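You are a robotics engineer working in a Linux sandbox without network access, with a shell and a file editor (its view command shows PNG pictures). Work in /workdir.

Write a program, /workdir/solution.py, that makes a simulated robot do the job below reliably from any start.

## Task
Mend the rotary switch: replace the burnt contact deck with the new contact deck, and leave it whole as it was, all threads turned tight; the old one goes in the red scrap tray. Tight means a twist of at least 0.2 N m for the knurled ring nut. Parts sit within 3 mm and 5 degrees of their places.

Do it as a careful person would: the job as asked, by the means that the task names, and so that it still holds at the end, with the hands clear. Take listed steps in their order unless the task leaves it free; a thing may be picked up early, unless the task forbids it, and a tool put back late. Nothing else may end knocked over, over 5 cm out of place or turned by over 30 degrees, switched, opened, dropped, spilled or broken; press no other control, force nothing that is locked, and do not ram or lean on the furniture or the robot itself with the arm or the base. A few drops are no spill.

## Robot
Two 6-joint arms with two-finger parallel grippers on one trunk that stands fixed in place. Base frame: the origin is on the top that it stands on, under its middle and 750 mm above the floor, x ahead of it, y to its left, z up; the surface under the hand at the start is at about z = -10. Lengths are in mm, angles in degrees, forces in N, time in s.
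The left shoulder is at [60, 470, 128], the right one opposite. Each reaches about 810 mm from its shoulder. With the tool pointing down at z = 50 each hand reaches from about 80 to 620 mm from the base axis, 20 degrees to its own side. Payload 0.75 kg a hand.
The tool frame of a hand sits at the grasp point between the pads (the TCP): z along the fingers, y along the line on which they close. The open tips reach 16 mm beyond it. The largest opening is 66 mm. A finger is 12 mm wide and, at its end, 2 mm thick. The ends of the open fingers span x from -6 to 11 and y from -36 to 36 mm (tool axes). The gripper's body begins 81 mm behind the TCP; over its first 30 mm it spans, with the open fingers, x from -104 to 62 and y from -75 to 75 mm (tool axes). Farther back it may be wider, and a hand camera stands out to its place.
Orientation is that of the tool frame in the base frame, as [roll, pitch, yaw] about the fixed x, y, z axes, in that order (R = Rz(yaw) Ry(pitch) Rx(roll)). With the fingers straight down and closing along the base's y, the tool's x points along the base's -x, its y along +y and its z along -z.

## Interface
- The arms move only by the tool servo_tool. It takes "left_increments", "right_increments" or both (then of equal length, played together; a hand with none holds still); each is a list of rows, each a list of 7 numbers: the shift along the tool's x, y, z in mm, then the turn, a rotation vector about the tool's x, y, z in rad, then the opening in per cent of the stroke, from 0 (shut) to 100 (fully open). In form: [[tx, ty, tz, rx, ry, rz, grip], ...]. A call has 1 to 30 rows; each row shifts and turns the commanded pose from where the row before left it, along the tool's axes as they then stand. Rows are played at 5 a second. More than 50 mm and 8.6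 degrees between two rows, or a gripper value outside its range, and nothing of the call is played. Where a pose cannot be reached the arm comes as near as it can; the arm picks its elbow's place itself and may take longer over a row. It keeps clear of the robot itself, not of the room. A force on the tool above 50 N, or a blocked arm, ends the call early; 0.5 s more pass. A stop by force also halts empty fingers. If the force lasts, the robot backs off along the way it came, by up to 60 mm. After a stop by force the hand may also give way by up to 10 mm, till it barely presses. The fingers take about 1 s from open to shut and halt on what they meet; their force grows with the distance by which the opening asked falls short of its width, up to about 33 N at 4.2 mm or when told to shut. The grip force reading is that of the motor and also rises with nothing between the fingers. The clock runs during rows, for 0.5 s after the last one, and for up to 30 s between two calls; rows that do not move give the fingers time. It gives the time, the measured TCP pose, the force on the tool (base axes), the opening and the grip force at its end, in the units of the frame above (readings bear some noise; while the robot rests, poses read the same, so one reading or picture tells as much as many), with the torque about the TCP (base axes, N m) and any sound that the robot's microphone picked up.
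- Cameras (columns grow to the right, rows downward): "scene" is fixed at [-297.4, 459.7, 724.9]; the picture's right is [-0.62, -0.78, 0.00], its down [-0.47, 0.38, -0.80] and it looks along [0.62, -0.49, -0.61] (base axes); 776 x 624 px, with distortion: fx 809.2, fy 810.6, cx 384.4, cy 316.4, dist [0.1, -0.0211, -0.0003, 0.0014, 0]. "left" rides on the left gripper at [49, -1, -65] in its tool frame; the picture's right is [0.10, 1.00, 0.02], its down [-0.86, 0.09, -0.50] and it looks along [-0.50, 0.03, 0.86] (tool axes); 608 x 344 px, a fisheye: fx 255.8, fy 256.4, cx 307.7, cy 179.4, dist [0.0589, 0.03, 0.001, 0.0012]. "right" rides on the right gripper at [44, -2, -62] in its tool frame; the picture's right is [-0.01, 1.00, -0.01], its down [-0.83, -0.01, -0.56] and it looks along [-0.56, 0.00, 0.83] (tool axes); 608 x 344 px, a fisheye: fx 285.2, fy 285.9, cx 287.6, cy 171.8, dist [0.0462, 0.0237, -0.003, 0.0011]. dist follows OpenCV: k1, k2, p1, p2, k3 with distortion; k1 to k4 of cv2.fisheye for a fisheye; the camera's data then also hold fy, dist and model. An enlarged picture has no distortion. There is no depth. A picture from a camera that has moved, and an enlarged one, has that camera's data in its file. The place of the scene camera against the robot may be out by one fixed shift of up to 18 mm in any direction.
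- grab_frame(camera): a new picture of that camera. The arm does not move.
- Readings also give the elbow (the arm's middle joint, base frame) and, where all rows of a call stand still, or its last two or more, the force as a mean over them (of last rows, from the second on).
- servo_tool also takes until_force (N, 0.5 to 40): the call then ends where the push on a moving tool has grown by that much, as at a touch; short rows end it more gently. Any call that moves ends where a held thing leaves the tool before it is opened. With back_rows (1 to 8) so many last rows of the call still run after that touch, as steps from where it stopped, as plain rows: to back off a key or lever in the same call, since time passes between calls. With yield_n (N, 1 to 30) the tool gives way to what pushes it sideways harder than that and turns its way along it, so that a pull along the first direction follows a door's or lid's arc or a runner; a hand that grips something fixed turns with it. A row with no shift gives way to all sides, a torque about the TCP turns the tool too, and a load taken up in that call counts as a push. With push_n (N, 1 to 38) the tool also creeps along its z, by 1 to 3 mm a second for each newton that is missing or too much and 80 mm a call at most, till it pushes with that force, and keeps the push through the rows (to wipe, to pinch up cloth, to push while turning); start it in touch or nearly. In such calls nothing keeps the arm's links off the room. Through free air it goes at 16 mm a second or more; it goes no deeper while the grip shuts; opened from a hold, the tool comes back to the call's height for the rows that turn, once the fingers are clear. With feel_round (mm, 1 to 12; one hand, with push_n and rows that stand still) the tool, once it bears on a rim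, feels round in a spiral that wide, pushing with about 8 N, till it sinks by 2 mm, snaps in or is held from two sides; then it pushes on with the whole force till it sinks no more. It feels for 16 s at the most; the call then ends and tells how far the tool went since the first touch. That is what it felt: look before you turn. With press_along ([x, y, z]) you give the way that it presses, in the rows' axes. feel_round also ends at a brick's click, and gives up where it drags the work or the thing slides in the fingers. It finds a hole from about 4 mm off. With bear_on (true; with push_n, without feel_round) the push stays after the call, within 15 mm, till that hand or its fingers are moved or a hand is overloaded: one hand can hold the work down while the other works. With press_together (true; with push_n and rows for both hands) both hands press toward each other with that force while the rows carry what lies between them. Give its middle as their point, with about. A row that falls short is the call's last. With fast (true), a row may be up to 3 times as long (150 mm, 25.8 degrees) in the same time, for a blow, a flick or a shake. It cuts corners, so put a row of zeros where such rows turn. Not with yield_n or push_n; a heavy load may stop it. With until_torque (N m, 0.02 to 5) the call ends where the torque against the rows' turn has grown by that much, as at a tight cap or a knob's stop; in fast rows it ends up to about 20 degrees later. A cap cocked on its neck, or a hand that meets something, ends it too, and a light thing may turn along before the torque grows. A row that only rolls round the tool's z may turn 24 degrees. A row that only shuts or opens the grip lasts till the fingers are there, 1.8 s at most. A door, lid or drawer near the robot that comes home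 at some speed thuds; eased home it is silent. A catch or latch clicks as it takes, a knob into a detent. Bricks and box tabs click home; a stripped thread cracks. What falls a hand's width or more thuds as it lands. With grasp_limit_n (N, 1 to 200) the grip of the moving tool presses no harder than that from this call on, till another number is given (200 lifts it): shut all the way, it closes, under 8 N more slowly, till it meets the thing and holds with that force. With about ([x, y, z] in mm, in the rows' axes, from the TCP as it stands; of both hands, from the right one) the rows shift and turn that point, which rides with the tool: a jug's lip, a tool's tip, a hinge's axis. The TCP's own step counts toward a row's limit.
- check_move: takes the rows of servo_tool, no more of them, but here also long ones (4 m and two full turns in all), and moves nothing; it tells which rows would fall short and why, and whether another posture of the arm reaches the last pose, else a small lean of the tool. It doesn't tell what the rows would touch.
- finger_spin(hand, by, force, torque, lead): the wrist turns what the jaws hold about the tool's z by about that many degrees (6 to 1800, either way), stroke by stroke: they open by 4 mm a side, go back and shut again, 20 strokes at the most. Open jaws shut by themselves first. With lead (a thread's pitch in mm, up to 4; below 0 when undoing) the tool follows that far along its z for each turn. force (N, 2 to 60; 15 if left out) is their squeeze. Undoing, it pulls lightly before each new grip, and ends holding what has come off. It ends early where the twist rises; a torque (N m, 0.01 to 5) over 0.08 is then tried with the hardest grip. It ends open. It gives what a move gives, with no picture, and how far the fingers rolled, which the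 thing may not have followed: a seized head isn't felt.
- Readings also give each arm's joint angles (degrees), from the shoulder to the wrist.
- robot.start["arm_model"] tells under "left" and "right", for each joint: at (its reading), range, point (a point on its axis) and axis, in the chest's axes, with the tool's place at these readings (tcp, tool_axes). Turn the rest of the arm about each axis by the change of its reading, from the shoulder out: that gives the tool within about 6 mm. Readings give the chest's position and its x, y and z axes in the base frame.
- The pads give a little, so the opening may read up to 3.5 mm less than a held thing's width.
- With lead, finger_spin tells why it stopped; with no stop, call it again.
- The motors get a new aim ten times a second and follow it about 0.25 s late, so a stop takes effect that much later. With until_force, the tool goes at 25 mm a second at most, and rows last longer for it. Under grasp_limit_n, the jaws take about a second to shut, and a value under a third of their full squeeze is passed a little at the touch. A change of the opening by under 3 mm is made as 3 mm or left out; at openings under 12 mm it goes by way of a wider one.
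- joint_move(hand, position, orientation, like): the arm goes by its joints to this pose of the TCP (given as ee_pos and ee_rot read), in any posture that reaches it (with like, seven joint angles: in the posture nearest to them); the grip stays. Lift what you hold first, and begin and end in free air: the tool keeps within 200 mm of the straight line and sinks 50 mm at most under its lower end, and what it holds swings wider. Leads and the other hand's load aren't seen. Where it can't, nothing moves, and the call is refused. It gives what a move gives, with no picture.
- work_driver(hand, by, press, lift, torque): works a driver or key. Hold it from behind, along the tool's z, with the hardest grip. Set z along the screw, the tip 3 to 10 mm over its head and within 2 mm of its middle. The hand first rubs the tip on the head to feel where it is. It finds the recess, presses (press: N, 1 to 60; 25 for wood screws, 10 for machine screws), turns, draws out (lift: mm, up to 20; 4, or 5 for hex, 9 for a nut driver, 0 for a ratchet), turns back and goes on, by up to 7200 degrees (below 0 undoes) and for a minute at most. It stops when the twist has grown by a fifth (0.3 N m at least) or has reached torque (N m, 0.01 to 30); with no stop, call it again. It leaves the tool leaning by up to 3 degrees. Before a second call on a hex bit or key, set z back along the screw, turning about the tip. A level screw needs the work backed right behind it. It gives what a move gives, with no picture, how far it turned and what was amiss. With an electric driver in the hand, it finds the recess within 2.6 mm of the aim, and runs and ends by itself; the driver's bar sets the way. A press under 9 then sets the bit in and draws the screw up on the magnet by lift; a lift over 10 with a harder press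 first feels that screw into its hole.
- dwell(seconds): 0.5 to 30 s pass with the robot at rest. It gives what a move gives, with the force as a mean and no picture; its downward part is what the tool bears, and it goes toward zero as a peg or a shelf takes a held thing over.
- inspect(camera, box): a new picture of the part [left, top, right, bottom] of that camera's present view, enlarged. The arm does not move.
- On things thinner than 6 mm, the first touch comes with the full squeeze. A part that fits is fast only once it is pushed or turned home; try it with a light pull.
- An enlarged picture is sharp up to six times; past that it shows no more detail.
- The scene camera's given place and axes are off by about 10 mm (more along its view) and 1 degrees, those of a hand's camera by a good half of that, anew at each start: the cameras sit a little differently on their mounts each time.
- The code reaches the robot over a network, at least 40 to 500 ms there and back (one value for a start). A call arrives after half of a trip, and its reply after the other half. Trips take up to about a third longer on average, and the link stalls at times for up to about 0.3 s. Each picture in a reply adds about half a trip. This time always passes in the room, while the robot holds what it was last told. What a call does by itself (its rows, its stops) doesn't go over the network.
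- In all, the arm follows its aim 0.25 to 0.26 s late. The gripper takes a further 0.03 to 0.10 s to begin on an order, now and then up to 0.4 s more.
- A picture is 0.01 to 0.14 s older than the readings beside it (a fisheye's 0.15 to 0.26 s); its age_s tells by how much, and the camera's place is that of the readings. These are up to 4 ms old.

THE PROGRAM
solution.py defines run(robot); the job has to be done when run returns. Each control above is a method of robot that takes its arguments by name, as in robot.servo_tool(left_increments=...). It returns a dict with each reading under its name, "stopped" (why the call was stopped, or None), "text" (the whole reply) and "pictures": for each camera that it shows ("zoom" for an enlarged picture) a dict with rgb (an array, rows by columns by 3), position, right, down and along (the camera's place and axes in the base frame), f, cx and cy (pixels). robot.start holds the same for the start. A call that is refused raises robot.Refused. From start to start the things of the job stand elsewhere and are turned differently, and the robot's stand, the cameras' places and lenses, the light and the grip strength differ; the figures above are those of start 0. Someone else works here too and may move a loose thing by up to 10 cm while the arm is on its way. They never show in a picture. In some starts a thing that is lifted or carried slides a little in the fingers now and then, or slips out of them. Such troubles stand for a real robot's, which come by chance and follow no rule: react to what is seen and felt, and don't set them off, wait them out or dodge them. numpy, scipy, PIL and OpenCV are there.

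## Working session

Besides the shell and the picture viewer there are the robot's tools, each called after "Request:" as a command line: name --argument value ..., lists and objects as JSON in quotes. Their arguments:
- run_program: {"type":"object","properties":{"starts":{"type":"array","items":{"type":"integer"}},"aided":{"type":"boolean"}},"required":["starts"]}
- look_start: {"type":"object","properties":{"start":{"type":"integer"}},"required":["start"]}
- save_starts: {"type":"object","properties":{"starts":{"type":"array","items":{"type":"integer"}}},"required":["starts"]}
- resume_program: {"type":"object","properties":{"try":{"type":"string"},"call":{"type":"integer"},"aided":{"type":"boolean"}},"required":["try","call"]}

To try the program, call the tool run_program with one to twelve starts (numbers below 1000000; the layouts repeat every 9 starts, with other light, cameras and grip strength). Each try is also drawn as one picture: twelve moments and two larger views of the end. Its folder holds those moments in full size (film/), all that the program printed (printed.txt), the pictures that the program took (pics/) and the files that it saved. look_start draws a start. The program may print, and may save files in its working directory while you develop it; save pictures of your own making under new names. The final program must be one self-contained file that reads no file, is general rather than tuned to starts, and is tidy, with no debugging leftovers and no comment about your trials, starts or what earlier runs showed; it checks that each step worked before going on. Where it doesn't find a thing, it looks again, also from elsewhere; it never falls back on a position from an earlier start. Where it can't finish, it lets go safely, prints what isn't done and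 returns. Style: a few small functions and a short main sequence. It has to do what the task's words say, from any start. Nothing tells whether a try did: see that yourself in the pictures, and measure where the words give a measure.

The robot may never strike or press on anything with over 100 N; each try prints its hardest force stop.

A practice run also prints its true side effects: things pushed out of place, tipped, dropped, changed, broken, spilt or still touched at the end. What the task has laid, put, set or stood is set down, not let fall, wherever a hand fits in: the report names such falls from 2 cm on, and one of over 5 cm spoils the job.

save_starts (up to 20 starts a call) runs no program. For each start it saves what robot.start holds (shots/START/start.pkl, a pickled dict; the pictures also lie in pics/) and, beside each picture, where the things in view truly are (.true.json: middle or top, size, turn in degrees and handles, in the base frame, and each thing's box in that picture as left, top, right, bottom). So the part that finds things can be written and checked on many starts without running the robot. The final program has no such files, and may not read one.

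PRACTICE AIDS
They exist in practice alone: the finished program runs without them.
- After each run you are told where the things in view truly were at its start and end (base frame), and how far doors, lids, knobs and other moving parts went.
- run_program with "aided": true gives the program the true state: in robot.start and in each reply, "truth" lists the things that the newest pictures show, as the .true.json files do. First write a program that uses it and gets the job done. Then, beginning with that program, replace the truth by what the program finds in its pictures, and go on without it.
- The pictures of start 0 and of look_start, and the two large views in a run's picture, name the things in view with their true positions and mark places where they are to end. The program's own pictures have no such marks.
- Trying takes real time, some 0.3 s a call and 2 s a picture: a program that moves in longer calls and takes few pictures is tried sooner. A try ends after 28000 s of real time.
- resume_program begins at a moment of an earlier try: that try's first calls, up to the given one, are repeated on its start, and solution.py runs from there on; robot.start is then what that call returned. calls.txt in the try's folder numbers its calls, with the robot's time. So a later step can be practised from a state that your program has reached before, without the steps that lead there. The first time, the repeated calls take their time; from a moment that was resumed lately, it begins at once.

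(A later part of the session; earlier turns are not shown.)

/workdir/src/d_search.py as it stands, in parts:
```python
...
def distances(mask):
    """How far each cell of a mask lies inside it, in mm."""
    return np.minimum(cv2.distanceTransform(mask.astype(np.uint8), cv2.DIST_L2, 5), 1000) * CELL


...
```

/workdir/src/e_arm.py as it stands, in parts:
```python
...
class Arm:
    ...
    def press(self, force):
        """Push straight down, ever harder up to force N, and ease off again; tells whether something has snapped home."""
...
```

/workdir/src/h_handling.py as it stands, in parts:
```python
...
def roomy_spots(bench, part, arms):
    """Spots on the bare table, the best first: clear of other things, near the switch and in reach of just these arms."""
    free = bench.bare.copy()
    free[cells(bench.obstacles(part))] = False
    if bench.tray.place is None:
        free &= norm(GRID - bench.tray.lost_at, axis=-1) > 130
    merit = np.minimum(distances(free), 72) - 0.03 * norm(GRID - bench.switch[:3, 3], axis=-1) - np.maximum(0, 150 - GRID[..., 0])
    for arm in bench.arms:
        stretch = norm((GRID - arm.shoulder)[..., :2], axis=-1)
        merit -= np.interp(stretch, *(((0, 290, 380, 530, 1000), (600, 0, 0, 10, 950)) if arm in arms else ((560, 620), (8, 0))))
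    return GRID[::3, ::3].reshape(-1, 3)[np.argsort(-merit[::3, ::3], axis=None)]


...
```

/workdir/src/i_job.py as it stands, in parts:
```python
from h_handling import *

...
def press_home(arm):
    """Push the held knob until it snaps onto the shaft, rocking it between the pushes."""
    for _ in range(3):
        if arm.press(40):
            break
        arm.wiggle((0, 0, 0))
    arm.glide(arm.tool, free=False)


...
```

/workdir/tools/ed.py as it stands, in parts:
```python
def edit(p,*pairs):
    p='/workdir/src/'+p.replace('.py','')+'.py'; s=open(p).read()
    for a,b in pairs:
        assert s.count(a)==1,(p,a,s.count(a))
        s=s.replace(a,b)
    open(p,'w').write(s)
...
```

```bash
cd /workdir && cat src/d_search.py && cat tools/maps.py && cat tools/ed.py && cat src/e_arm.py
```

```text
from c_parts import *


# ---------------------------------------------------------------- searching the table

FAR = 580.0  # how far ahead the hands may go
CELL = 4.0
GRID = np.stack(np.meshgrid(np.arange(-60, 620, CELL), np.arange(-520, 521, CELL), 0.0, indexing="ij"), axis=-1)[:, :, 0]


def cells(points):
    """The index into GRID of the cells under these points."""
    return tuple(np.clip(np.round((points - GRID[0, 0])[..., :2] / CELL), 0, np.array(GRID.shape[:2]) - 1).astype(int).T)


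def distances(mask):
    """How far each cell of a mask lies inside it, in mm."""
    return np.minimum(cv2.distanceTransform(mask.astype(np.uint8), cv2.DIST_L2, 5), 1000) * CELL


def bare_table(picture, likely=np.abs(GRID).max(axis=-1) < 330):
    """The cells of GRID in which the picture shows the bare table. Notes the table's colour in the picture."""
    pixels = picture.project(GRID)
    colours = picture.sample(pixels)
    light = np.log(colours + 8).mean(axis=-1)
    hue = np.log(colours + 8) - light[..., None]
    near = picture.shows(pixels) & (light > 3.8) & likely
    bare = picture.shows(pixels) & (norm(hue - np.median(hue[near], axis=0), axis=-1) < 0.11)
    bare &= np.abs(light - np.median(light[near])) < 0.5
    picture.backdrop = np.median(colours[bare], axis=0)
    return bare


def blobs(bare, radius, count=10):
    """Spots where something of about this radius covers the table."""
    inner, outer = (cv2.GaussianBlur(bare.astype(np.float32), (0, 0), k * radius / CELL) for k in (0.4, 1.0))
    strength = outer - inner
    peaks = (strength == cv2.dilate(strength, np.ones((9, 9)))) & (strength > 0.05)
    return GRID[peaks][np.argsort(-strength[peaks])[:count]]


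def match_near(picture, shape, guesses, reach, below=(), tilt=1.0):
    """Slide and fit a shape from each guessed pose; gives the best score, up to 1, and its pose."""
    def refine(T):
        axes = np.abs(T[:3, :3].T)
        doubt = np.r_[axes @ (10, 10, 4), axes @ (tilt, tilt, 15)]
        share, T = best(fit(picture, shape, start, doubt, below) for start in (T, slide(picture, shape, T, 8, below)[1]))
        match, without = slide(picture, shape, T, 1, below)[0], slide(picture, shape, T, 8, below, absent=True)[0]
        return (share + match) / 2 - 2 * max(0, without - match + 0.05), T

    slid = ranked(slide(picture, shape, T, reach, below) for T in guesses)
    fits = ranked(refine(T) for T in guesses[:1] + [T for _, T in slid[:int(6 + 2 * tilt)]])
    return best(fits + [refine(T @ spin(yaw)) for _, T in fits[:int(1 + tilt / 3)] for yaw in (0, 90, 180, 270)])


def hunt(picture, shape):
    """Search the whole picture for a shape that stands on the table."""
    spots = blobs(bare_table(picture), shape.radius)
    return match_near(picture, shape, [pose(spot) @ spin(yaw) for spot in spots for yaw in range(0, 360, 20)], shape.radius)
from leaf import *
ims=[]
for run in sys.argv[1:]:
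    b=pickle.load(open(f'/workdir/runs/{run}/state_95.bin','rb')); b.map_table(b.bare); arm=b.worker
    im=np.zeros(GRID.shape,np.uint8); im[b.bare]=(60,120,120); im[b.beyond>0]=(150,70,70); im[b.flank>0]=(90,50,150)
    L=leaflet(int(run.split('start')[1])); im[cells(L)]//=2; im[cells(L)]+=110; out=[]
    for p in (b.knob,b.nut,b.plate):
        p.place=b.switch@b.stack[p]; g=fitting_grasp(b,arm,p,p.place); arm.reading=arm.as_read(p.place@g.pose); b.stack.pop(p); p.place=None
        arm.load,arm.grip=p,inv(g.pose); p.place=free_spot(b,arm,arm); g2=fitting_grasp(b,arm,p,p.place); out+=[round(g.cost,1),p.place[:2,3].round(),round(g2.cost,1)]
        im[cells(apply(p.place@g2.pose,HAND_CORNERS))]=(255,255,255)
    print(run,*out)
    im[cells(b.obstacles(None))]=(255,255,0)
    im=cv2.resize(im[::-1,::-1],None,fx=2,fy=2,interpolation=0); cv2.putText(im,run,(5,330),0,.6,(255,255,255),1); ims.append(im)
sheet(ims,3,'/tmp/a.png')
def edit(p,*pairs):
    p='/workdir/src/'+p.replace('.py','')+'.py'; s=open(p).read()
    for a,b in pairs:
        assert s.count(a)==1,(p,a,s.count(a))
        s=s.replace(a,b)
    open(p,'w').write(s)
def redef(p,name,text):
    import re
    p='/workdir/src/'+p.replace('.py','')+'.py'; s=open(p).read()
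    m=re.search(r'^( *)(def|class) '+name+r'\b.*\n(?:(?:\1 +.*)?\n)*',s,re.M); assert m,name
    tail=m.group(0)[len(m.group(0).rstrip('\n')):]
    open(p,'w').write(s[:m.start()]+(text.strip('\n')+tail if text.strip() else '')+s[m.end():])
from d_search import *


# ---------------------------------------------------------------- one arm

DOWN = pose(turn=(0, 180, 0))
TIP = shift(2, 0, 16)  # between the ends of the fingers
GAPE = 14.0  # by how much the fingers open round a part
MOVING_JOINTS = [0, 1, 3, 4, 5, 6]
DRAG = np.array([0.15, 1.0, 0.5, 0.12, 0.25, 0.2])  # degrees by which friction holds a joint back
GIVE = np.array([0.2, 0.2, 0.11, 1.0, 1.0, 1.0])  # degrees by which a joint yields to 1 N m
STRETCH = 595.0  # farthest that the wrist is sent from the shoulder
# The hand behind its fingers, as boxes that run back from a front face: x from, x to, half their width in y, z of the front.
HAND = np.array([(-20, 20, 62, -45), (-27, 27, 75, -81), (25, 66, 14, -55), (-112, -27, 23, -108)])
HAND_CORNERS = np.array([(x, k * y, z - back) for *xs, y, z in HAND for x in xs for k in (-1, 1) for back in (0, 50, 130)])


def hanging(position, yaw=0.0, lean=0.0):
    """The tool with its fingers down, leant about the line on which they close."""
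    return shift(*position) @ spin(yaw) @ DOWN @ pose(turn=(0, lean, 0))


def heading(T):
    """The yaw of the hanging tool that closes along the same line as the tool at T."""
    return np.degrees(np.arctan2(-T[0, 1], T[1, 1]))


def intrusion(points, opening):
    """How deep these points, given in the tool's frame, reach into the hand or the room that it needs."""
    x, y, z = points.T
    flare = np.clip(16 - z, 0, 45)
    fingers = (-6 - 0.36 * flare, 11 + 0.33 * flare, opening / 2 + 3 + 0.46 * flare, 16)
    boxes = (fingers, *(HAND + (-7, 7, 7, 7)))
    return max(np.min([x - x0, x1 - x, half - np.abs(y), front - z], axis=0).max() for x0, x1, half, front in boxes)


def fit_fingers(picture, width, T):
    """Refine the tool's pose T on the outline of its fingertips; gives the share of it found, and the pose."""
    tips, knuckles = finger_shape(width, -14), finger_shape(width, -45, -14)
    picture.fingers = [(knuckles, T)]
    share, T = slide(picture, tips, T, 20)
    for reaches, roll in (((16, 10), 0.003), ((6, 4, 3), 0.5)):
        picture.fingers = [(knuckles, T)]
        share, T = fit(picture, tips, T, (10, 10, 10, 0.003, 0.003, roll), reaches=reaches)
    return share, T


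class Arm:
    """An arm, with what is known of its friction and of how its readings and its camera's mount are off."""

    def __init__(self, robot, side):
        self.robot, self.side = robot, side
        model, chest = robot.start["arm_model"][side], np.array(robot.start["chest position"])
        self.zero = np.array(model["at"])[MOVING_JOINTS]
        self.pivots = np.array(model["point"])[MOVING_JOINTS] + chest
        self.axes = np.array(model["axis"])[MOVING_JOINTS]
        self.rest = pose(model["tcp"] + chest, Rotation.from_matrix(np.transpose(model["tool_axes"])).as_matrix())
        self.shoulder, self.wrist = self.pivots[1], apply(inv(self.rest), self.pivots[4])
        self.links = norm(np.diff(self.pivots[[1, 2, 4]], axis=0), axis=1)
        self.sign, self.sound = np.sign(self.shoulder[1]), ""
        self.note(robot.start)
        self.command, self.opening = self.reading, 100.0
        self.load, self.grip, self.span = None, None, 0.0
        self.view = Picture(robot.start["pictures"][side])
        self.mount = inv(self.reading) @ self.view.place
        self.skew, self.offset = np.eye(3), np.array([0, 0, 6.0])
        self.friction = {1: [7.0], -1: [7.0]}
        self.lead = np.c_[np.zeros(6), DRAG]  # for each joint, its sag and its drag
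        self.lead_doubt = np.tile(np.diag([0.15, 0.01]), (6, 1, 1))

    def note(self, reply):
        def value(name):
            return np.array(reply[f"{self.side}_{name}"], float)

        self.reading = pose(value("ee_pos"), Rotation.from_euler("xyz", value("ee_rot"), degrees=True).as_matrix())
        self.joints, self.width = value("joint angles")[MOVING_JOINTS], float(value("grip_width"))
        self.force, self.torque = value("force"), -value("wrist_torque") @ self.reading[:3, 2]
        self.sound = reply["text"].partition("heard:")[2].partition("\n")[0] or self.sound
        return reply

    @property
    def tool(self):
        """Where the tool truly is."""
        return pose(self.reading[:3, 3] + self.offset, self.skew @ self.reading[:3, :3])

    def anchor(self, seen, true):
        """Take in that a thing which the hand sees at one pose truly stands at another."""
        tool = true @ inv(seen) @ self.tool
        self.offset, self.skew = tool[:3, 3] - self.reading[:3, 3], tool[:3, :3] @ self.reading[:3, :3].T

    def as_read(self, T):
        return pose(T[:3, 3] - self.offset, self.skew.T @ T[:3, :3])

    def forward(self, joints):
        T = np.eye(4)
        for pivot, axis, angle in zip(self.pivots, self.axes, joints - self.zero):
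            T = T @ pose(pivot, axis * angle) @ pose(-pivot)
        return T @ self.rest

    def jacobian(self):
        """The tool's twist for one degree of each joint."""
        back = inv(self.forward(self.joints))
        return np.array([twist(back @ self.forward(self.joints + 0.01 * j)) for j in np.eye(6)]).T / 0.01

    def bearing(self, T):
        x, y, _ = apply(T, self.wrist) - self.shoulder
        return np.degrees(np.arctan2(y, x))

    def roll_at(self, T):
        """The turn of the last joint, anticlockwise from above, with the tool hanging at T."""
        return wrap(heading(T) - self.bearing(T))

    def contortion(self, T):
        """By how many mm and degrees the pose T lies outside the arm's easy range; under 1 within it."""
        (upper, fore), way = self.links, apply(T, self.wrist) - self.shoulder
        dip = np.arccos(min(1, (way @ way + fore ** 2 - upper ** 2) / (2 * norm(way) * fore))) - np.arcsin(way[2] / norm(way))
        x, y, z = (spin(self.bearing(T)) @ pose(turn=(0, 90 + np.degrees(dip), 0)))[:3, 2] @ T[:3, :3]
        bend, plain = np.degrees(np.arccos(z)), self.roll_at(T)
        roll = max(abs(plain), abs(plain + wrap(np.degrees(np.arctan2(-y, -x)) - plain)))
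        lifted = self.as_read(T @ shift(z=-50))
        excess = (norm(self.in_reach(lifted) - lifted), 250 - norm(way[:2]), roll - 165, bend - 116, 0.9 * tilt_of(T @ DOWN) - bend)
        return np.maximum(excess, 0).sum() + roll / 200

    def in_reach(self, T, stretch=STRETCH):
        """T, drawn level towards the shoulder if it lies too far from it."""
        x, y, z = apply(T, self.wrist) - self.shoulder
        excess = max(0, 1 - np.sqrt(stretch ** 2 - z ** 2) / np.hypot(x, y))
        return shift(-excess * x, -excess * y) @ T

    def line(self, start, goal, stride):
        """Poses up to the goal, at most stride mm apart, turning the way that the last joint allows."""
        turn = self.roll_at(goal) + self.bearing(goal) - self.roll_at(start) - self.bearing(start)
        way, lean = goal[:3, 3] - start[:3, 3], twist(inv(spin(turn) @ start) @ goal)[3:]
        count = int(max(norm(way) / stride, (abs(turn) + norm(lean)) / 8)) + 1
        return [pose(start[:3, 3] + k * way, (spin(k * turn) @ start @ pose(turn=k * lean))[:3, :3])
                for k in np.arange(1, count + 1) / count]

    def row(self, T):
        """The row that takes the command to T, in the finest steps that the robot takes."""
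        step = twist(inv(self.command) @ self.in_reach(T, STRETCH + 7))
        way, turn = step[:3].round(1), step[3:].round(2)
        self.command = self.command @ pose(way, turn)
        self.lead_doubt += np.diag([0.1, 0.0005]) * (norm(way) + 1) / 300
        return [*way.tolist(), *np.radians(turn).tolist(), self.opening]

    def play(self, poses, **until):
        """Command these poses, one row each; False where the stop that was asked for ends them."""
        for first in range(0, len(poses), 30):
            before, rows = self.command, [self.row(T) for T in poses[first:first + 30]]
            try:
                reply = self.note(self.robot.servo_tool(**{f"{self.side}_increments": rows}, **until))
            except self.robot.Refused as refusal:
                self.command = before
                raise Setback(refusal) from refusal
            trace(self, poses[first:first + 30], reply["stopped"])  # DEV
            if reply["stopped"] or "out of reach" in reply["text"]:
                self.command = self.reading
                if until and "asked" in str(reply["stopped"]):
                    return False
                raise Setback(reply["stopped"] or "a pose is out of reach")
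            if self.load and not self.spans(self.span):
                raise Setback(f"the {self.load.name} has slipped from the fingers")
        return True

    def go(self, T, stride=25.0):
        """A long move through free air."""
        self.play(self.line(self.command, self.in_reach(self.as_read(T)), stride))

    def glide(self, T, stride=8.0, free=True):
        """A short straight move, each joint led by its sag and friction; what a free move misses corrects these."""
        goal, J, before = self.in_reach(self.as_read(T)), self.jacobian(), self.reading
        turns = np.linalg.solve(J, twist(inv(before) @ goal))
        ways = np.c_[np.ones(6), np.sign(turns) * (np.abs(turns) > 0.2 * DRAG)]
        lead = untwist(J @ (self.lead * ways).sum(axis=1))
        self.play(self.line(self.command, before @ lead, 25) + self.line(before @ lead, goal @ lead, stride))
        miss, ending = (np.linalg.solve(self.jacobian(), twist(inv(T) @ goal)) for T in (self.reading, before))
        steady = np.abs(ending - turns) < 0.8 * np.abs(turns) + 0.05
        telling = free & steady & ((np.abs(turns - miss) > 0.1 * DRAG) | (np.abs(miss) > 0.3 * DRAG))
        spread = (self.lead_doubt * ways[:, None]).sum(axis=2)
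        gain = spread * (telling / ((spread * ways).sum(axis=1) + 0.03))[:, None]
        self.lead = np.clip(self.lead + gain * miss[:, None], (-2.5, 0), 2.5)
        self.lead_doubt += np.diag([0.005, 0]) - gain[:, :, None] * spread[:, None]
        log('     glide', turns, 'miss', twist(inv(self.reading) @ goal), miss, 'lead', self.lead.T.ravel())

    def reach(self, T, within=1.0):
        """Glide to T, and again while the tool is farther off than within mm."""
        for _ in range(5):
            if norm(twist(inv(self.tool) @ T) * (1, 1, 0.7, 0.6, 0.6, 0.6)) < within:
                return
            self.glide(T)

    def creep(self, height, force):
        """Go straight down or up to a height in small steps; False where more than force N holds the tool back."""
        way, J = np.sign(height - self.tool[2, 3]), self.jacobian()
        turns = np.linalg.solve(J, np.r_[self.reading[2, :3] * way, 0, 0, 0])
        lead = self.lead[:, 0] + self.lead[:, 1] * np.sign(turns) * (np.abs(turns) > 0.15 * np.abs(turns).max())
        self.play(self.line(self.command, self.reading @ untwist(J @ lead), 4))
        while way * (height - self.tool[2, 3]) > 0:
            before = self.tool[2, 3]
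            self.play([shift(z=2 * way) @ self.command])
            moved, push = way * (self.tool[2, 3] - before), -way * self.force[2]
            log('     creep', self.tool[:3, 3], self.force, np.median(self.friction[way][-15:]))
            if push > min(np.median(self.friction[way][-15:]) + force + 4 * (moved > 0.6), 40):
                return False
            if moved > 1.4:
                self.friction[way].append(push)
        return True

    def press(self, force):
        """Push straight down, ever harder up to force N, and ease off again; tells whether something has snapped home."""
        loads = -np.degrees(self.reading[2, :3] @ self.jacobian()[:3]) / 1000
        base, joints = self.reading @ inv(self.forward(self.joints)), self.joints + self.lead[:, 0]
        pushes = [base @ self.forward(joints + GIVE * loads * newtons) for newtons in range(10, 2 * force, 3)]
        for T in pushes:
            if "snap" in self.sound or self.force[2] > force:
                break
            self.play([T])
        self.play(self.line(self.command, pushes[0], 12))
        return "snap" in self.sound

    def rise(self, mm):
        self.play(self.line(self.command, shift(z=mm) @ self.command, 6))

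    def wiggle(self, drift):
        """Rock the hand a little about its wrist as it drifts sideways, so that a hole which bears on a rim slips over it."""
        wrist, T = pose(self.wrist), pose(drift) @ self.command
        leans = [(*spin(60 * i)[:2, 0] * min(1, (i + 1) / 6), 1.5 * np.sin(1.7 * i)) for i in range(13)]
        self.play([T @ wrist @ pose(turn=lean) @ inv(wrist) for lean in leans] + [T])

    def roll(self, degrees, stride=23.0, **until):
        """Turn the last joint alone, anticlockwise from above."""
        count = int(abs(degrees) / stride) + 1
        return self.play([self.command @ spin(-degrees * (i + 1) / count) for i in range(count)], **until)

    def open_to(self, mm):
        self.opening = float(np.clip(mm / 0.66, 0, 100))
        self.play([self.command])

    def spans(self, mm):
        """Whether the fingers stand as far apart as they do on a thing of this width."""
        return abs(self.width - mm + 1) < 4

    def look(self, wide=False):
        """A picture from the hand at rest: the whole view, or its middle enlarged."""
        self.note(self.robot.dwell(seconds=0.5))
        if wide:
            data = self.robot.grab_frame(camera=self.side)["pictures"][self.side]
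        else:
            middle = int(self.view.project(apply(self.view.place @ inv(self.mount), (0, 0, 30)))[0])
            half = int(self.view.size[1]) // 2
            data = self.robot.inspect(camera=self.side, box=[middle - half, 0, middle + half, half * 3 // 2])["pictures"]["zoom"]
        keep(self, data)  # DEV
        held = [(self.load.shape, self.tool @ self.grip)] if self.load else []
        return Picture(data, self.tool @ self.mount, self.view.backdrop, [(finger_shape(self.width), self.tool), *held])

    def calibrate(self):
        """Learn the table's colour, and the camera's mount from how it sees the fingers; tells whether they showed clearly."""
        self.view = self.look(wide=True)
        bare_table(self.view)
        self.open_to(36)
        picture = self.look()
        picture.soft = np.minimum(picture.soft.max(axis=-1, keepdims=True) / picture.backdrop.max(), 1.5) * picture.backdrop
        guesses = [pose(picture.place[:3, 2] * depth) @ self.tool for depth in range(-24, 25, 6)]
        share, T = best(fit_fingers(picture, self.width, T) for T in guesses)
        log('mount', share, twist(inv(self.mount) @ inv(T) @ picture.place))
        self.mount = inv(T) @ picture.place
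        self.open_to(66)
        return share > 0.72
```

```bash
cd /workdir && cat src/g_finding.py && cat tools/build.py && cat tools/sum.sh && cat tools/ends.py
```

```text
from f_bench import *


# ---------------------------------------------------------------- finding the switch

def seek(shape, views):
    """The best match of an upright shape in the arms' views: its score, and the arm that saw it with its pose."""
    return best((score, (arm, T)) for arm, picture in views for score, T in [hunt(picture, shape)])


def seek_switch(bench):
    for yaws in SCANS:
        score, found = seek(bench.switch_shape(), scan(bench, yaws))
        if score > 0.62:
            return found
    raise Trouble("the switch is nowhere to be seen")


def sight_switch(bench, arm, rough=False):
    """The switch's pose as the hand sees it."""
    picture, shape = arm.look(), bench.switch_shape()
    share, T = fit(picture, shape, bench.switch, (5, 5, 5, 1.5, 1.5, 2))
    if rough or share < 0.7:
        guesses = [bench.switch @ spin(yaw + flip) for yaw in (-8, 0, 8) for flip in {0, 180 * rough}]
        slid = [slide(picture, shape, guess, 50)[1] for guess in guesses]
        fits = [fit(picture, shape, T, (20, 20, 20, 6, 6, 10), reaches=(24, 16, 10, 6, 4, 3)) for T in slid]
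        share, T = best([(share, T), *fits])
    log('  switch', share, twist(inv(bench.switch) @ T))
    if share < 0.3:
        raise Setback("the switch doesn't look as it should")
    return T


def upright(T):
    """The turn that stands T upright."""
    return pose(turn=np.degrees(np.cross(T[:3, 2], (0, 0, 1))))


def settle_switch(bench, arm, seen):
    """Take the switch to stand level on the table where this hand sees it."""
    tcp = pose(arm.tool[:3, 3])
    level = tcp @ upright(seen) @ inv(tcp) @ seen
    bench.switch = shift(*level[:2, 3]) @ spin(yaw_of(level))
    arm.anchor(seen, bench.switch)


def measure_switch(bench, arm):
    """Find the switch's size and heading from how it seems to shift as the hand moves over it."""
    eyes, sights = [], []
    for x, y in ((-35, 10), (35, 10), (35, -25), (-35, -25), (0, 0)):
        arm.glide(bench.switch @ hanging((x, y, 158), 90), 15)
        seen = sight_switch(bench, arm)
        eyes.append((arm.tool @ arm.mount)[:3, 3])
        sights.append(apply(seen, (0, 0, 55)) - eyes[-1])
    eyes, sights = ((np.array(v) - np.mean(v, axis=0)) @ (1, 1j, 0) for v in (eyes, sights))
    ratio = -np.vdot(sights, eyes) / np.vdot(sights, sights)
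    log('measure', abs(ratio) * bench.scale, np.angle(ratio, deg=True), np.abs(eyes + ratio * sights))
    bench.resize(abs(ratio))
    bench.switch = bench.switch @ spin(np.angle(ratio, deg=True))
    arm.anchor(seen, bench.switch)
    settle_switch(bench, arm, sight_switch(bench, arm))


def survey(bench):
    """Find the switch, tie both hands' readings to it, then map the table and find the new deck and the tray."""
    for arm in bench.arms:
        for yaw in (20, 60, -15):
            travel(bench, arm, home(arm, yaw))
            if arm.calibrate():
                break
    settle_switch(bench, *seek_switch(bench))
    near, far = sorted(bench.arms, key=lambda arm: norm(bench.switch[:3, 3] - arm.shoulder))
    bench.worker = near
    travel(bench, near, hanging(bench.switch[:3, 3] + (0, 0, 185)))
    settle_switch(bench, near, sight_switch(bench, near, rough=True))
    measure_switch(bench, near)
    retire(bench, near)
    travel(bench, far, bench.switch @ hanging((0, 15, 190), 90))
    far.anchor(sight_switch(bench, far, rough=True), bench.switch)
    views = list(scan(bench, SCANS[0][::-1]))
    bench.map_table(np.any([bare_table(picture) for _, picture in views], axis=0))
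    for thing in (bench.tray, bench.deck):
        score, (_, thing.place) = seek(thing.shape, views)
        log('seek', thing.name, score, twist(thing.place))
        if score < 0.62:
            thing.lost_at = np.array([bench.switch[0, 3], 0, 0])
            search(bench, thing)
    log('worker', bench.worker.side, twist(bench.switch), [(twist(pose(a.offset, a.skew))) for a in bench.arms])


def view_switch(bench, yaw):
    """Bring the empty hand over the switch and tie its readings to it for this yaw."""
    arm = bench.worker
    retire(bench, bench.other(arm))
    travel(bench, arm, bench.switch @ hanging((0, 0, 140 * bench.scale), yaw))
    arm.open_to(66)
    arm.anchor(sight_switch(bench, arm), bench.switch)


# ---------------------------------------------------------------- finding the parts

def find_on_spindle(bench, part):
    """Look whether, and how, a part sits on the spindle."""
    view_switch(bench, 90)
    picture, rest = bench.worker.look(), [(bench.switch_shape(without=part), bench.switch)]
    bench.stack.pop(part, None)
    part.place, part.lost_at = None, bench.switch[:3, 3]
    for yaws, enough in (((0,), 0.65), (range(0, part.period, 10), 0.5)):
        share, T = best(fit(picture, part.shape, bench.switch @ shift(z=z) @ spin(yaw), (1, 1, 4, 1, 1, 5), rest)
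                        for z in np.arange(part.seat, bench.knob.entry + 3, 3.5) for yaw in yaws)
        log('  spindle', part.name, share, twist(inv(bench.switch @ shift(z=part.seat)) @ T))
        if share > enough:
            part.place = by_its_print(bench, picture, T) if part is bench.plate else T
            bench.stack[part] = inv(bench.switch) @ part.place
            return


def by_its_print(bench, picture, T):
    """Of the scale plate's two poses that have the outline T, the one that has the print on the right face."""
    middle = bench.plate.shape.middle
    eye, over = apply(inv(T), picture.place[:3, 3]) - middle, T @ pose(middle, (0, 180, 0)) @ pose(-middle)
    if abs(eye[2]) < 0.25 * norm(eye):
        return T
    shown, hidden = (T, over) if eye[2] > 0 else (over, T)
    strip = np.array([[(x, y, 7.9) for x in np.arange(-9, 9, 0.5)] for y in np.arange(17, 24, 0.5)]) * bench.scale
    strips = np.concatenate([apply(shown @ spin(yaw), strip) for yaw in (0, 90, 180, 270)])
    red = picture.sample(picture.project(strips))[..., 0]
    ink = red < 0.85 * cv2.morphologyEx(red, cv2.MORPH_CLOSE, np.ones((1, 9)))
    log('  print', ink[in_sight(picture, strips)].mean())
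    return shown if ink[in_sight(picture, strips)].mean() > 0.04 else hidden


def could_show(bench, picture, thing, T):
    """Whether a thing could lie at T and be seen there: not in something large, nor behind the spindle or the fingers."""
    middle = apply(T, thing.shape.middle)
    line = apply(inv(bench.switch), np.linspace(middle, picture.place[:3, 3]))
    hidden = middle[2] < bench.deck.seat and (np.abs(line) < (15, 15, bench.knob.entry)).all(axis=1).any()
    covered = thing is not bench.tray and in_sight(picture, apply(T, thing.outline)).mean() < 0.55
    return not hidden and not covered and bench.beyond[cells(middle)] < 5


def recognise(bench, picture, thing, guess, reach):
    """The pose in which a thing lies within reach of a guessed one: as guessed, on another face or propped up; else None."""
    shape, below = thing.shape, bench.scene(thing)
    spot = np.r_[apply(guess, shape.middle)[:2], apply(guess, shape.corners)[:, 2].min()]
    turned = [pose(spot) @ spin(yaw) @ pose(-spot) @ guess for yaw in range(0, thing.period, 30)]
    score, T = match_near(picture, shape, turned, reach, below)
    log('  seen', thing.name, score, twist(inv(guess) @ T))
    for props, enough in (((0,), 0.84), ((20, 45), 0.68)):
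        if score < enough and thing is not bench.tray:
            guesses = [T for prop in props for T in thing.lying(spot, prop)]
            other, otherwise = match_near(picture, shape, guesses, reach, below, 3 + props[0])
            score, T = (other, otherwise) if other > score + 0.03 else (score, T)
            log('  seen more', props, other, T[:3, 3], tilt_of(T))
    return T if score > 0.55 and could_show(bench, picture, thing, T) else None


def look_at(bench, arm, part):
    """Look from close by where a part lies."""
    if part in bench.stack:
        return arm.anchor(sight_switch(bench, arm), bench.switch)
    was, picture = part.place, arm.look()
    part.place, part.lost_at = recognise(bench, picture, part, was, 40), was[:3, 3] * (1, 1, 0)
    if part.place is None:
        raise Setback(f"the {part.name} is not where it was")
    if part is bench.plate:
        part.place = by_its_print(bench, picture, part.place)
    period = part.period if tilt_of(part.place) < 30 else part.outline_period
    part.place = min((part.place @ spin(yaw) for yaw in range(0, 360, period)), key=lambda T: norm(T - was))


def strangers(bench, thing, pictures):
    """The spots nearest to where a thing was lost at which the pictures show something unknown on the table."""
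    spots = []
    for picture in pictures:
        pixels, known = picture.project(GRID), draw(picture, bench.scene(thing))[0] > 0
        table = picture.shows(pixels) & ~known[picture.index(pixels)] & (bench.beyond < 0) & (norm(GRID, axis=-1) > 56)
        for spot in blobs(bare_table(picture, table) | (distances(table) < 10), thing.shape.radius):
            if spot[0] > 0 and norm(spot) < FAR and all(norm(spot - other) > 30 for other in spots):
                spots.append(spot)
    log('  strangers', *spots)
    return sorted(spots, key=lambda spot: norm(spot - thing.lost_at))[:8]


def look_over(bench, thing, spot):
    """Bring an open hand high over a spot, its camera on the side away from the switch; None if neither gets there."""
    x, y = bench.switch[:2, 3] - spot[:2]
    views = [(abs(turn) / 90, hanging((*spot[:2], 175), np.degrees(np.arctan2(y, x)) + turn) @ shift(x=45))
             for turn in range(-150, 181, 30)]
    cost, arm, T = min(((cost + bench.strain(arm, T, thing, pose(spot)), arm, T) for cost, T in views for arm in bench.arms),
                       key=lambda view: view[0])
    log('lead', thing.name, spot, arm.side, cost)
    if cost > 30:
        return None
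    retire(bench, bench.other(arm))
    travel(bench, arm, T)
    arm.open_to(66)
    return arm


def leads(bench, thing):
    """Spots where a lost thing may be: where something unknown covers the table, or on what is known."""
    beside = apply(bench.switch, [(0, -45, 6), (48, 0, 6), (0, 45, 6), (-48, 0, 6), (0, 0, thing.seat)])
    hiding = sorted([*beside, *(T[:3, 3] for _, T in bench.scene(thing)[1:])], key=lambda spot: norm(spot - thing.lost_at))
    arm = look_over(bench, thing, thing.lost_at)
    at_once = strangers(bench, thing, [arm.look(wide=True)] if arm else [])
    yield from [spot for spot in at_once + hiding if norm(spot - thing.lost_at) < 135]
    for yaws in SCANS:
        yield from strangers(bench, thing, [picture for _, picture in scan(bench, yaws)])
    yield from hiding


def search(bench, thing):
    """Look from above at one lead after another until a lost thing shows."""
    thing.place = None
    for spot in leads(bench, thing):
        arm = look_over(bench, thing, spot)
        thing.place = recognise(bench, arm.look(), thing, pose(spot), 40) if arm else None
        if thing.place is not None:
            return
    raise Trouble(f"the {thing.name} is nowhere to be seen")


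def locate(bench, thing):
    """Find a thing again that has gone from where it was."""
    if thing in bench.stack:
        thing.place = bench.switch @ bench.stack[thing]
    if thing.place is None and thing is not bench.tray and norm(thing.lost_at - bench.switch[:3, 3]) < 60:
        find_on_spindle(bench, thing)
    if thing.place is None:
        search(bench, thing)
"""Concatenate src/*.py into one self-contained solution.py (no logging)."""
import ast, re, sys
parts=['a_geometry','b_vision','c_parts','d_search','e_arm','f_bench','g_job']
import os
parts=[p for p in sorted(x[:-3] for x in os.listdir('/workdir/src') if re.match(r'[a-z]_\w+\.py$',x))]
out=[]
for p in parts:
    text=open(f'/workdir/src/{p}.py').read()
    lines=text.split('\n')
    drop=set()
    for node in ast.walk(ast.parse(text)):
        if isinstance(node,ast.Expr) and isinstance(node.value,ast.Call) and getattr(node.value.func,'id','')=='log':
            drop|=set(range(node.lineno-1,node.end_lineno))
    keep=[l for i,l in enumerate(lines) if i not in drop and '# DEV' not in l and not re.match(r'from [a-z]_\w+ import \*',l)]
    out.append('\n'.join(keep).strip('\n'))
text='\n\n\n'.join(out)+'\n'
text=re.sub(r'\n{4,}','\n\n\n',text)
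compile(text,'solution.py','exec')
dest=sys.argv[1] if len(sys.argv)>1 else '/workdir/solution.py'
open(dest,'w').write(text)
print(len(text.split('\n')),'lines; longest',max(map(len,text.split('\n'))))
#!/bin/bash
# setbacks and retries of a run number
for d in $(ls -dv /workdir/runs/$1_start*); do echo "== $(basename $d) $(grep -a '^worker' $d/log.txt | cut -d' ' -f2) s$(grep -a '^measure' $d/log.txt | cut -d' ' -f2) m$(grep -a '^mount' $d/log.txt | cut -d' ' -f2 | tr '\n' ' ')$(grep -a '^  tight' $d/log.txt) tries $(grep -ac '^  try' $d/log.txt) snap $(grep -a 'heard: snap' $d/log.txt | sed 's/.*F \[[^,]*,[^,]*, \([^]]*\)\].*/\1/')"; awk '/^STEP/{s=$0} /^      #/{n=$1} /^(SETBACK|LOST)/{print n, substr(s,6), "|", substr($0,1,110)}' $d/log.txt; done
import sys,glob,re
for pat in sys.argv[1:]:
  for d in sorted(glob.glob(f'/workdir/runs/{pat}_start*')):
    L=[l for l in open(d+'/log.txt',errors='ignore') if ' picture' in l]; out=[]
    for nm,nm2 in (('burnt','deck'),('plat','plat'),('nut','nut'),('knob','knob')):
        a=[m for l in L for m in re.findall(nm+r'(\[[^]]*\])([-\d.]+)/([\d.]+)',l)]; b=[m for l in L for m in re.findall(nm2+r'(\[[^]]*\])([-\d.]+)/([\d.]+)',l)]
        if a and b:
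            p,q=eval(a[0][0]),eval(b[-1][0]); out.append(f"{nm2} {[int(y-x) for x,y in zip(p,q)]} {(float(b[-1][1])-float(a[0][1])+180)%360-180:.0f}/{b[-1][2]}")
    sp=[l.strip()[13:] for l in open(d+'/log.txt',errors='ignore') if 'spindle knob' in l]
    print(d.split('/')[-1],' | '.join(out),sp[-1] if sp else '')
```

```bash
cd /workdir/tools && python - <<'E'
from ed import *
edit('h_handling',("""    merit = np.minimum(distances(free), 72) - 0.03 * norm(GRID - bench.switch[:3, 3], axis=-1) - np.maximum(0, 150 - GRID[..., 0])
""","""    remote = np.interp(norm(GRID - bench.switch[:3, 3], axis=-1), (0, 260, 1000), (0, 8, 150))
    merit = np.minimum(distances(free), 72) - remote - np.maximum(0, 150 - GRID[..., 0])
"""))
edit('i_job',("arm.press(40)","arm.press(44)"))
E
python maps.py 044_start{63,64,65,66,67,68,69,61,62}
```

```text
044_start63 0.5 [251. 237.] 0.2 0.2 [168. 140.] 0.2 0.2 [336. 248.] 0.1
044_start64 0.5 [287. 225.] 0.2 0.2 [168. 140.] 0.2 0.2 [372. 248.] 0.1
044_start65 0.6 [ 347. -220.] 0.4 0.3 [ 156. -112.] 0.2 0.1 [ 156. -196.] 0.1
044_start66 0.4 [240. 153.] 0.1 0.2 [312. 200.] 0.1 0.3 [156. 140.] 0.1
044_start67 0.6 [216. 225.] 0.2 0.3 [144. 188.] 0.2 0.1 [276. 224.] 0.1
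044_start68 0.5 [299. 213.] 0.2 0.2 [180. 152.] 0.2 0.2 [216. 224.] 0.1
044_start69 0.4 [263. 153.] 0.2 0.2 [180. 140.] 0.2 0.3 [324. 212.] 0.1
044_start61 0.4 [240. 141.] 0.1 0.2 [312. 188.] 0.2 0.3 [156. 176.] 0.1
044_start62 0.5 [287. 225.] 0.2 0.2 [168. 140.] 0.2 0.2 [204. 212.] 0.1
```

View /tmp/a.png

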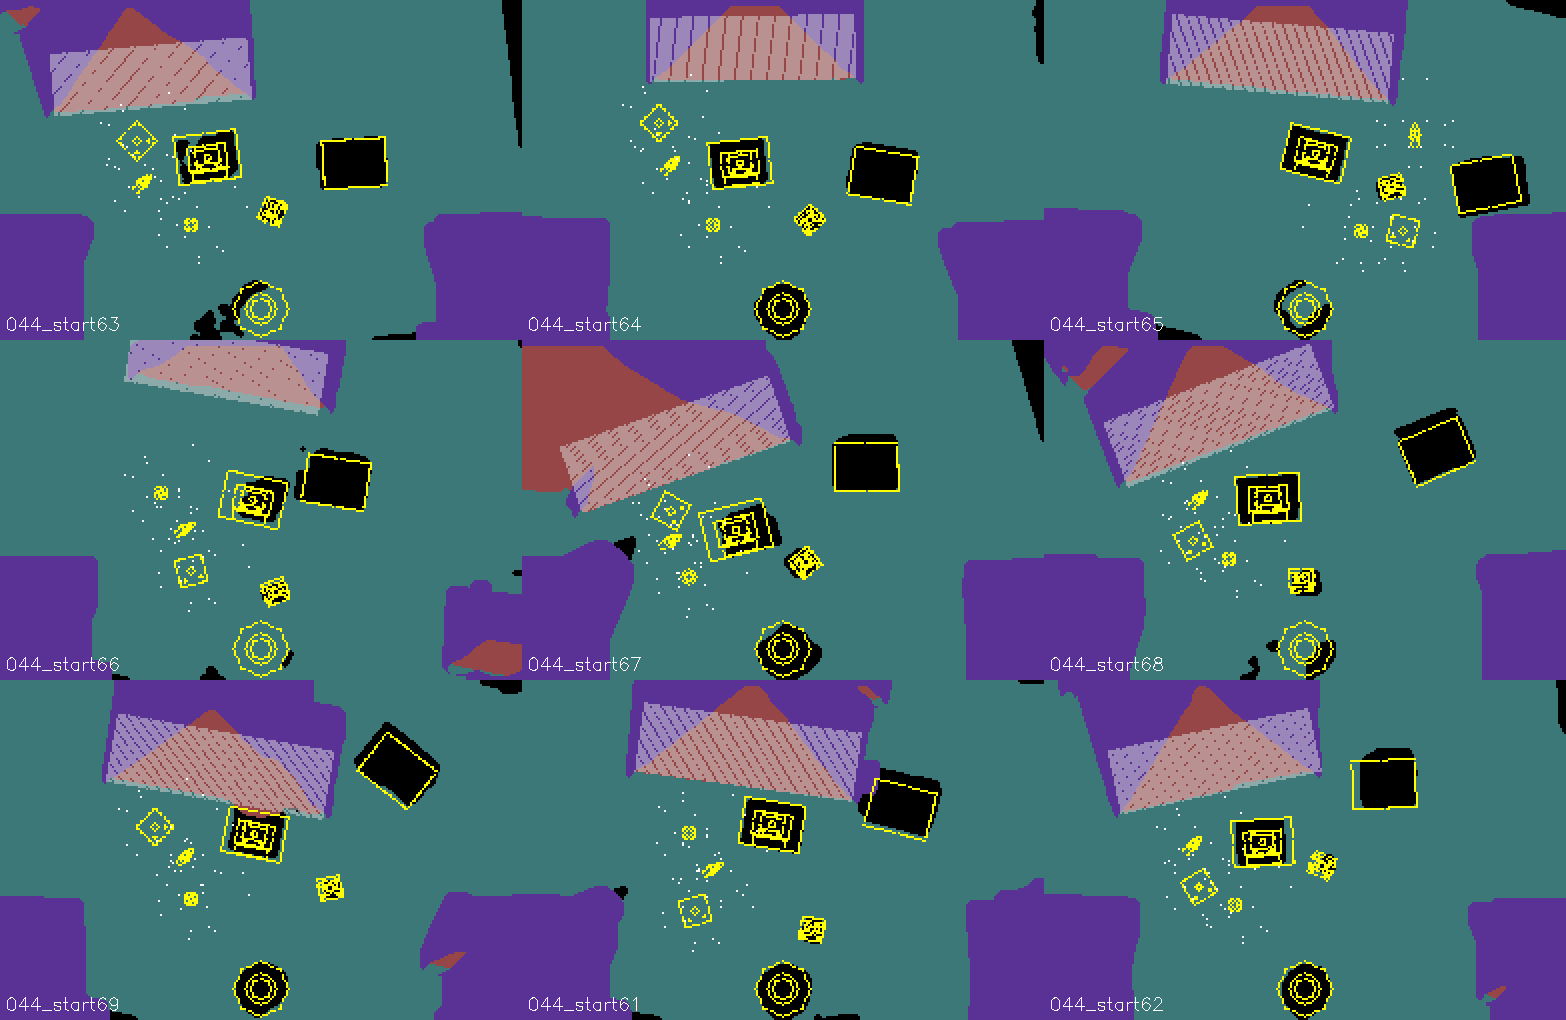

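```bash
cd /workdir && cp tools/dev_solution.py solution.py && cat solution.py && mkdir -p old/v8 && cp src/*.py old/v8/
```

```text
import sys; sys.path.insert(0,'/workdir/src')
from i_job import run
```

Request:
run_program --starts '[70,71,72,73,74,75,76,77,78]' --aided true

```text
start 70: the program ran to its end; ended at 938 s after 662 calls; force stops 0; side effects: none; picture: runs/045_start70/film.png
truly, at the start (base frame, mm): new contact deck middle [119.0, -58.0, 4.0], turned -100.0 degrees; scale plate middle [326.0, 17.0, 65.0], turned -100.0 degrees; knurled ring nut middle [326.0, 17.0, 76.0], turned 168.0 degrees; pointer knob middle [327.0, 17.0, 94.0], turned -100.0 degrees; burnt contact deck middle [326.0, 17.0, 53.0], turned -100.0 degrees; red scrap tray top [364.0, -238.0, 0.0], turned -105.0 degrees; switch leaflet middle [506.0, 65.0, 134.0], turned -98.0 degrees; red scrap tray middle [364.0, -238.0, 8.0], turned -105.0 degrees
truly, at the end (base frame, mm): new contact deck middle [326.0, 17.0, 53.0], turned -100.0 degrees; scale plate middle [326.0, 17.0, 65.0], turned -100.0 degrees; knurled ring nut middle [326.0, 17.0, 74.0], turned -56.0 degrees; pointer knob middle [327.0, 17.0, 94.0], turned -100.0 degrees; burnt contact deck middle [363.0, -244.0, 8.0], turned 164.0 degrees; red scrap tray top [364.0, -238.0, 0.0], turned -105.0 degrees; red scrap tray middle [364.0, -238.0, 8.0], turned -105.0 degrees; switch leaflet middle [506.0, 65.0, 134.0], turned -98.0 degrees

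start 71: the program ran to its end; ended at 906 s after 669 calls; force stops 0; side effects: none; picture: runs/045_start71/film.png
truly, at the start (base frame, mm): new contact deck middle [248.0, -45.0, 1.0], turned -114.0 degrees; scale plate middle [292.0, 84.0, 61.0], turned -87.0 degrees; knurled ring nut middle [292.0, 84.0, 72.0], turned -58.0 degrees; pointer knob middle [293.0, 84.0, 90.0], turned -87.0 degrees; burnt contact deck middle [292.0, 84.0, 49.0], turned -87.0 degrees; red scrap tray top [411.0, -163.0, -3.0], turned -88.0 degrees; switch leaflet middle [485.0, 187.0, 122.0], turned -78.0 degrees; red scrap tray middle [411.0, -163.0, 5.0], turned -88.0 degrees
truly, at the end (base frame, mm): new contact deck middle [291.0, 83.0, 49.0], turned -87.0 degrees; scale plate middle [292.0, 84.0, 61.0], turned -87.0 degrees; knurled ring nut middle [292.0, 84.0, 70.0], turned -22.0 degrees; pointer knob middle [293.0, 84.0, 90.0], turned -86.0 degrees; burnt contact deck middle [413.0, -160.0, 5.0], turned -177.0 degrees; red scrap tray top [411.0, -163.0, -3.0], turned -88.0 degrees; switch leaflet middle [485.0, 187.0, 122.0], turned -78.0 degrees; red scrap tray middle [411.0, -163.0, 5.0], turned -88.0 degrees

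start 72: the program ran to its end; ended at 1126 s after 676 calls; force stops 0; side effects: none; picture: runs/045_start72/film.png
truly, at the start (base frame, mm): new contact deck middle [193.0, -26.0, -2.0], turned -24.0 degrees; scale plate middle [300.0, 106.0, 60.0], turned -82.0 degrees; knurled ring nut middle [300.0, 106.0, 71.0], turned -3.0 degrees; pointer knob middle [301.0, 106.0, 90.0], turned -82.0 degrees; burnt contact deck middle [300.0, 106.0, 48.0], turned -82.0 degrees; red scrap tray top [287.0, -186.0, -6.0], turned -86.0 degrees; switch leaflet middle [494.0, 223.0, 114.0], turned -85.0 degrees; red scrap tray middle [287.0, -186.0, 1.0], turned -86.0 degrees
truly, at the end (base frame, mm): new contact deck middle [300.0, 107.0, 48.0], turned -81.0 degrees; scale plate middle [300.0, 107.0, 60.0], turned -80.0 degrees; knurled ring nut middle [300.0, 106.0, 69.0], turned 46.0 degrees; pointer knob middle [301.0, 106.0, 90.0], turned -82.0 degrees; burnt contact deck middle [287.0, -189.0, 2.0], turned -177.0 degrees; red scrap tray top [287.0, -186.0, -6.0], turned -86.0 degrees; red scrap tray middle [287.0, -186.0, 1.0], turned -86.0 degrees; switch leaflet middle [494.0, 223.0, 114.0], turned -85.0 degrees

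start 73: the program ran to its end; ended at 903 s after 673 calls; force stops 0; side effects: none; picture: runs/045_start73/film.png
truly, at the start (base frame, mm): new contact deck middle [185.0, -53.0, 2.0], turned -48.0 degrees; scale plate middle [296.0, 90.0, 61.0], turned -84.0 degrees; knurled ring nut middle [296.0, 90.0, 72.0], turned -5.0 degrees; pointer knob middle [297.0, 90.0, 90.0], turned -84.0 degrees; burnt contact deck middle [296.0, 90.0, 50.0], turned -84.0 degrees; red scrap tray top [277.0, -198.0, -2.0], turned -100.0 degrees; red scrap tray middle [277.0, -198.0, 6.0], turned -100.0 degrees; switch leaflet middle [552.0, 61.0, 122.0], turned -89.0 degrees
truly, at the end (base frame, mm): new contact deck middle [295.0, 90.0, 50.0], turned -84.0 degrees; scale plate middle [296.0, 89.0, 61.0], turned -84.0 degrees; knurled ring nut middle [296.0, 90.0, 71.0], turned -32.0 degrees; pointer knob middle [297.0, 90.0, 90.0], turned -84.0 degrees; burnt contact deck middle [276.0, -197.0, 5.0], turned 170.0 degrees; red scrap tray top [277.0, -198.0, -2.0], turned -100.0 degrees; red scrap tray middle [277.0, -198.0, 6.0], turned -100.0 degrees; switch leaflet middle [552.0, 61.0, 122.0], turned -89.0 degrees

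start 74: the program ran to its end; ended at 912 s after 660 calls; force stops 0; side effects: none; picture: runs/045_start74/film.png
truly, at the start (base frame, mm): new contact deck middle [242.0, -172.0, -1.0], turned -74.0 degrees; scale plate middle [307.0, -19.0, 60.0], turned -104.0 degrees; knurled ring nut middle [307.0, -19.0, 70.0], turned -162.0 degrees; pointer knob middle [308.0, -19.0, 89.0], turned -104.0 degrees; burnt contact deck middle [307.0, -19.0, 48.0], turned -104.0 degrees; red scrap tray top [246.0, -361.0, -5.0], turned -79.0 degrees; red scrap tray middle [246.0, -361.0, 2.0], turned -79.0 degrees
truly, at the end (base frame, mm): new contact deck middle [307.0, -19.0, 48.0], turned -104.0 degrees; scale plate middle [307.0, -19.0, 60.0], turned -104.0 degrees; knurled ring nut middle [307.0, -19.0, 69.0], turned 41.0 degrees; pointer knob middle [308.0, -19.0, 89.0], turned -103.0 degrees; burnt contact deck middle [242.0, -362.0, 3.0], turned -168.0 degrees; red scrap tray top [246.0, -361.0, -5.0], turned -79.0 degrees; red scrap tray middle [246.0, -361.0, 2.0], turned -79.0 degrees; switch leaflet middle [533.0, 47.0, 132.0], turned -95.0 degrees

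start 75: the program ran to its end; ended at 970 s after 723 calls; force stops 0; side effects: none; picture: runs/045_start75/film.png
truly, at the start (base frame, mm): new contact deck middle [114.0, -14.0, 5.0], turned -70.0 degrees; scale plate middle [305.0, 25.0, 65.0], turned -102.0 degrees; knurled ring nut middle [305.0, 25.0, 75.0], turned 155.0 degrees; pointer knob middle [306.0, 25.0, 94.0], turned -102.0 degrees; burnt contact deck middle [305.0, 25.0, 54.0], turned -102.0 degrees; red scrap tray top [335.0, -136.0, 2.0], turned -99.0 degrees; red scrap tray middle [335.0, -136.0, 10.0], turned -99.0 degrees; switch leaflet middle [592.0, 64.0, 121.0], turned -100.0 degrees
truly, at the end (base frame, mm): new contact deck middle [305.0, 25.0, 54.0], turned -102.0 degrees; scale plate middle [305.0, 26.0, 65.0], turned -100.0 degrees; knurled ring nut middle [305.0, 25.0, 75.0], turned 143.0 degrees; pointer knob middle [306.0, 25.0, 94.0], turned -102.0 degrees; burnt contact deck middle [336.0, -143.0, 9.0], turned 170.0 degrees; red scrap tray top [335.0, -138.0, 2.0], turned -99.0 degrees; red scrap tray middle [335.0, -138.0, 10.0], turned -99.0 degrees; switch leaflet middle [592.0, 64.0, 121.0], turned -100.0 degrees

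start 76: the program ran to its end; ended at 906 s after 701 calls; force stops 0; side effects: none; picture: runs/045_start76/film.png
truly, at the start (base frame, mm): new contact deck middle [176.0, -25.0, 2.0], turned -53.0 degrees; scale plate middle [240.0, 93.0, 66.0], turned -76.0 degrees; knurled ring nut middle [240.0, 93.0, 77.0], turned 163.0 degrees; pointer knob middle [240.0, 94.0, 97.0], turned -76.0 degrees; burnt contact deck middle [240.0, 93.0, 54.0], turned -76.0 degrees; red scrap tray top [369.0, -160.0, -2.0], turned -91.0 degrees; switch leaflet middle [440.0, 226.0, 132.0], turned -71.0 degrees; red scrap tray middle [369.0, -160.0, 5.0], turned -91.0 degrees
truly, at the end (base frame, mm): new contact deck middle [240.0, 93.0, 54.0], turned -77.0 degrees; scale plate middle [240.0, 93.0, 66.0], turned -76.0 degrees; knurled ring nut middle [240.0, 93.0, 76.0], turned 137.0 degrees; pointer knob middle [240.0, 94.0, 97.0], turned -77.0 degrees; burnt contact deck middle [365.0, -171.0, 6.0], turned 178.0 degrees; red scrap tray top [369.0, -160.0, -2.0], turned -91.0 degrees; switch leaflet middle [440.0, 226.0, 132.0], turned -71.0 degrees; red scrap tray middle [369.0, -160.0, 5.0], turned -91.0 degrees

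start 77: the program ran to its end; ended at 1063 s after 820 calls; force stops 0; side effects: none; picture: runs/045_start77/film.png
truly, at the start (base frame, mm): new contact deck middle [133.0, -4.0, 2.0], turned -87.0 degrees; scale plate middle [298.0, 71.0, 64.0], turned -86.0 degrees; knurled ring nut middle [298.0, 71.0, 75.0], turned -127.0 degrees; pointer knob middle [298.0, 71.0, 94.0], turned -86.0 degrees; burnt contact deck middle [298.0, 71.0, 52.0], turned -86.0 degrees; red scrap tray top [392.0, -260.0, -2.0], turned -68.0 degrees; switch leaflet middle [498.0, 184.0, 132.0], turned -69.0 degrees; red scrap tray middle [392.0, -260.0, 5.0], turned -68.0 degrees
truly, at the end (base frame, mm): new contact deck middle [298.0, 71.0, 52.0], turned -86.0 degrees; scale plate middle [298.0, 71.0, 64.0], turned -86.0 degrees; knurled ring nut middle [298.0, 71.0, 74.0], turned -95.0 degrees; pointer knob middle [298.0, 71.0, 94.0], turned -87.0 degrees; burnt contact deck middle [391.0, -259.0, 6.0], turned -160.0 degrees; red scrap tray top [392.0, -260.0, -2.0], turned -68.0 degrees; red scrap tray middle [392.0, -260.0, 5.0], turned -68.0 degrees; switch leaflet middle [498.0, 184.0, 132.0], turned -69.0 degrees

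start 78: the program ran to its end; ended at 1261 s after 802 calls; force stops 0; side effects: none; picture: runs/045_start78/film.png
truly, at the start (base frame, mm): new contact deck middle [200.0, -138.0, 4.0], turned -80.0 degrees; scale plate middle [310.0, 11.0, 64.0], turned -101.0 degrees; knurled ring nut middle [310.0, 11.0, 73.0], turned 38.0 degrees; pointer knob middle [311.0, 11.0, 93.0], turned -101.0 degrees; burnt contact deck middle [310.0, 11.0, 52.0], turned -101.0 degrees; red scrap tray top [435.0, -273.0, 0.0], turned -128.0 degrees; switch leaflet middle [477.0, 76.0, 134.0], turned -100.0 degrees; red scrap tray middle [435.0, -273.0, 8.0], turned -128.0 degrees
truly, at the end (base frame, mm): new contact deck middle [311.0, 11.0, 52.0], turned -102.0 degrees; scale plate middle [310.0, 11.0, 64.0], turned -103.0 degrees; knurled ring nut middle [310.0, 11.0, 73.0], turned 177.0 degrees; pointer knob middle [311.0, 11.0, 93.0], turned -101.0 degrees; burnt contact deck middle [439.0, -274.0, 8.0], turned 142.0 degrees; red scrap tray top [435.0, -273.0, 0.0], turned -128.0 degrees; red scrap tray middle [435.0, -273.0, 8.0], turned -128.0 degrees; switch leaflet middle [477.0, 76.0, 134.0], turned -100.0 degrees
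```

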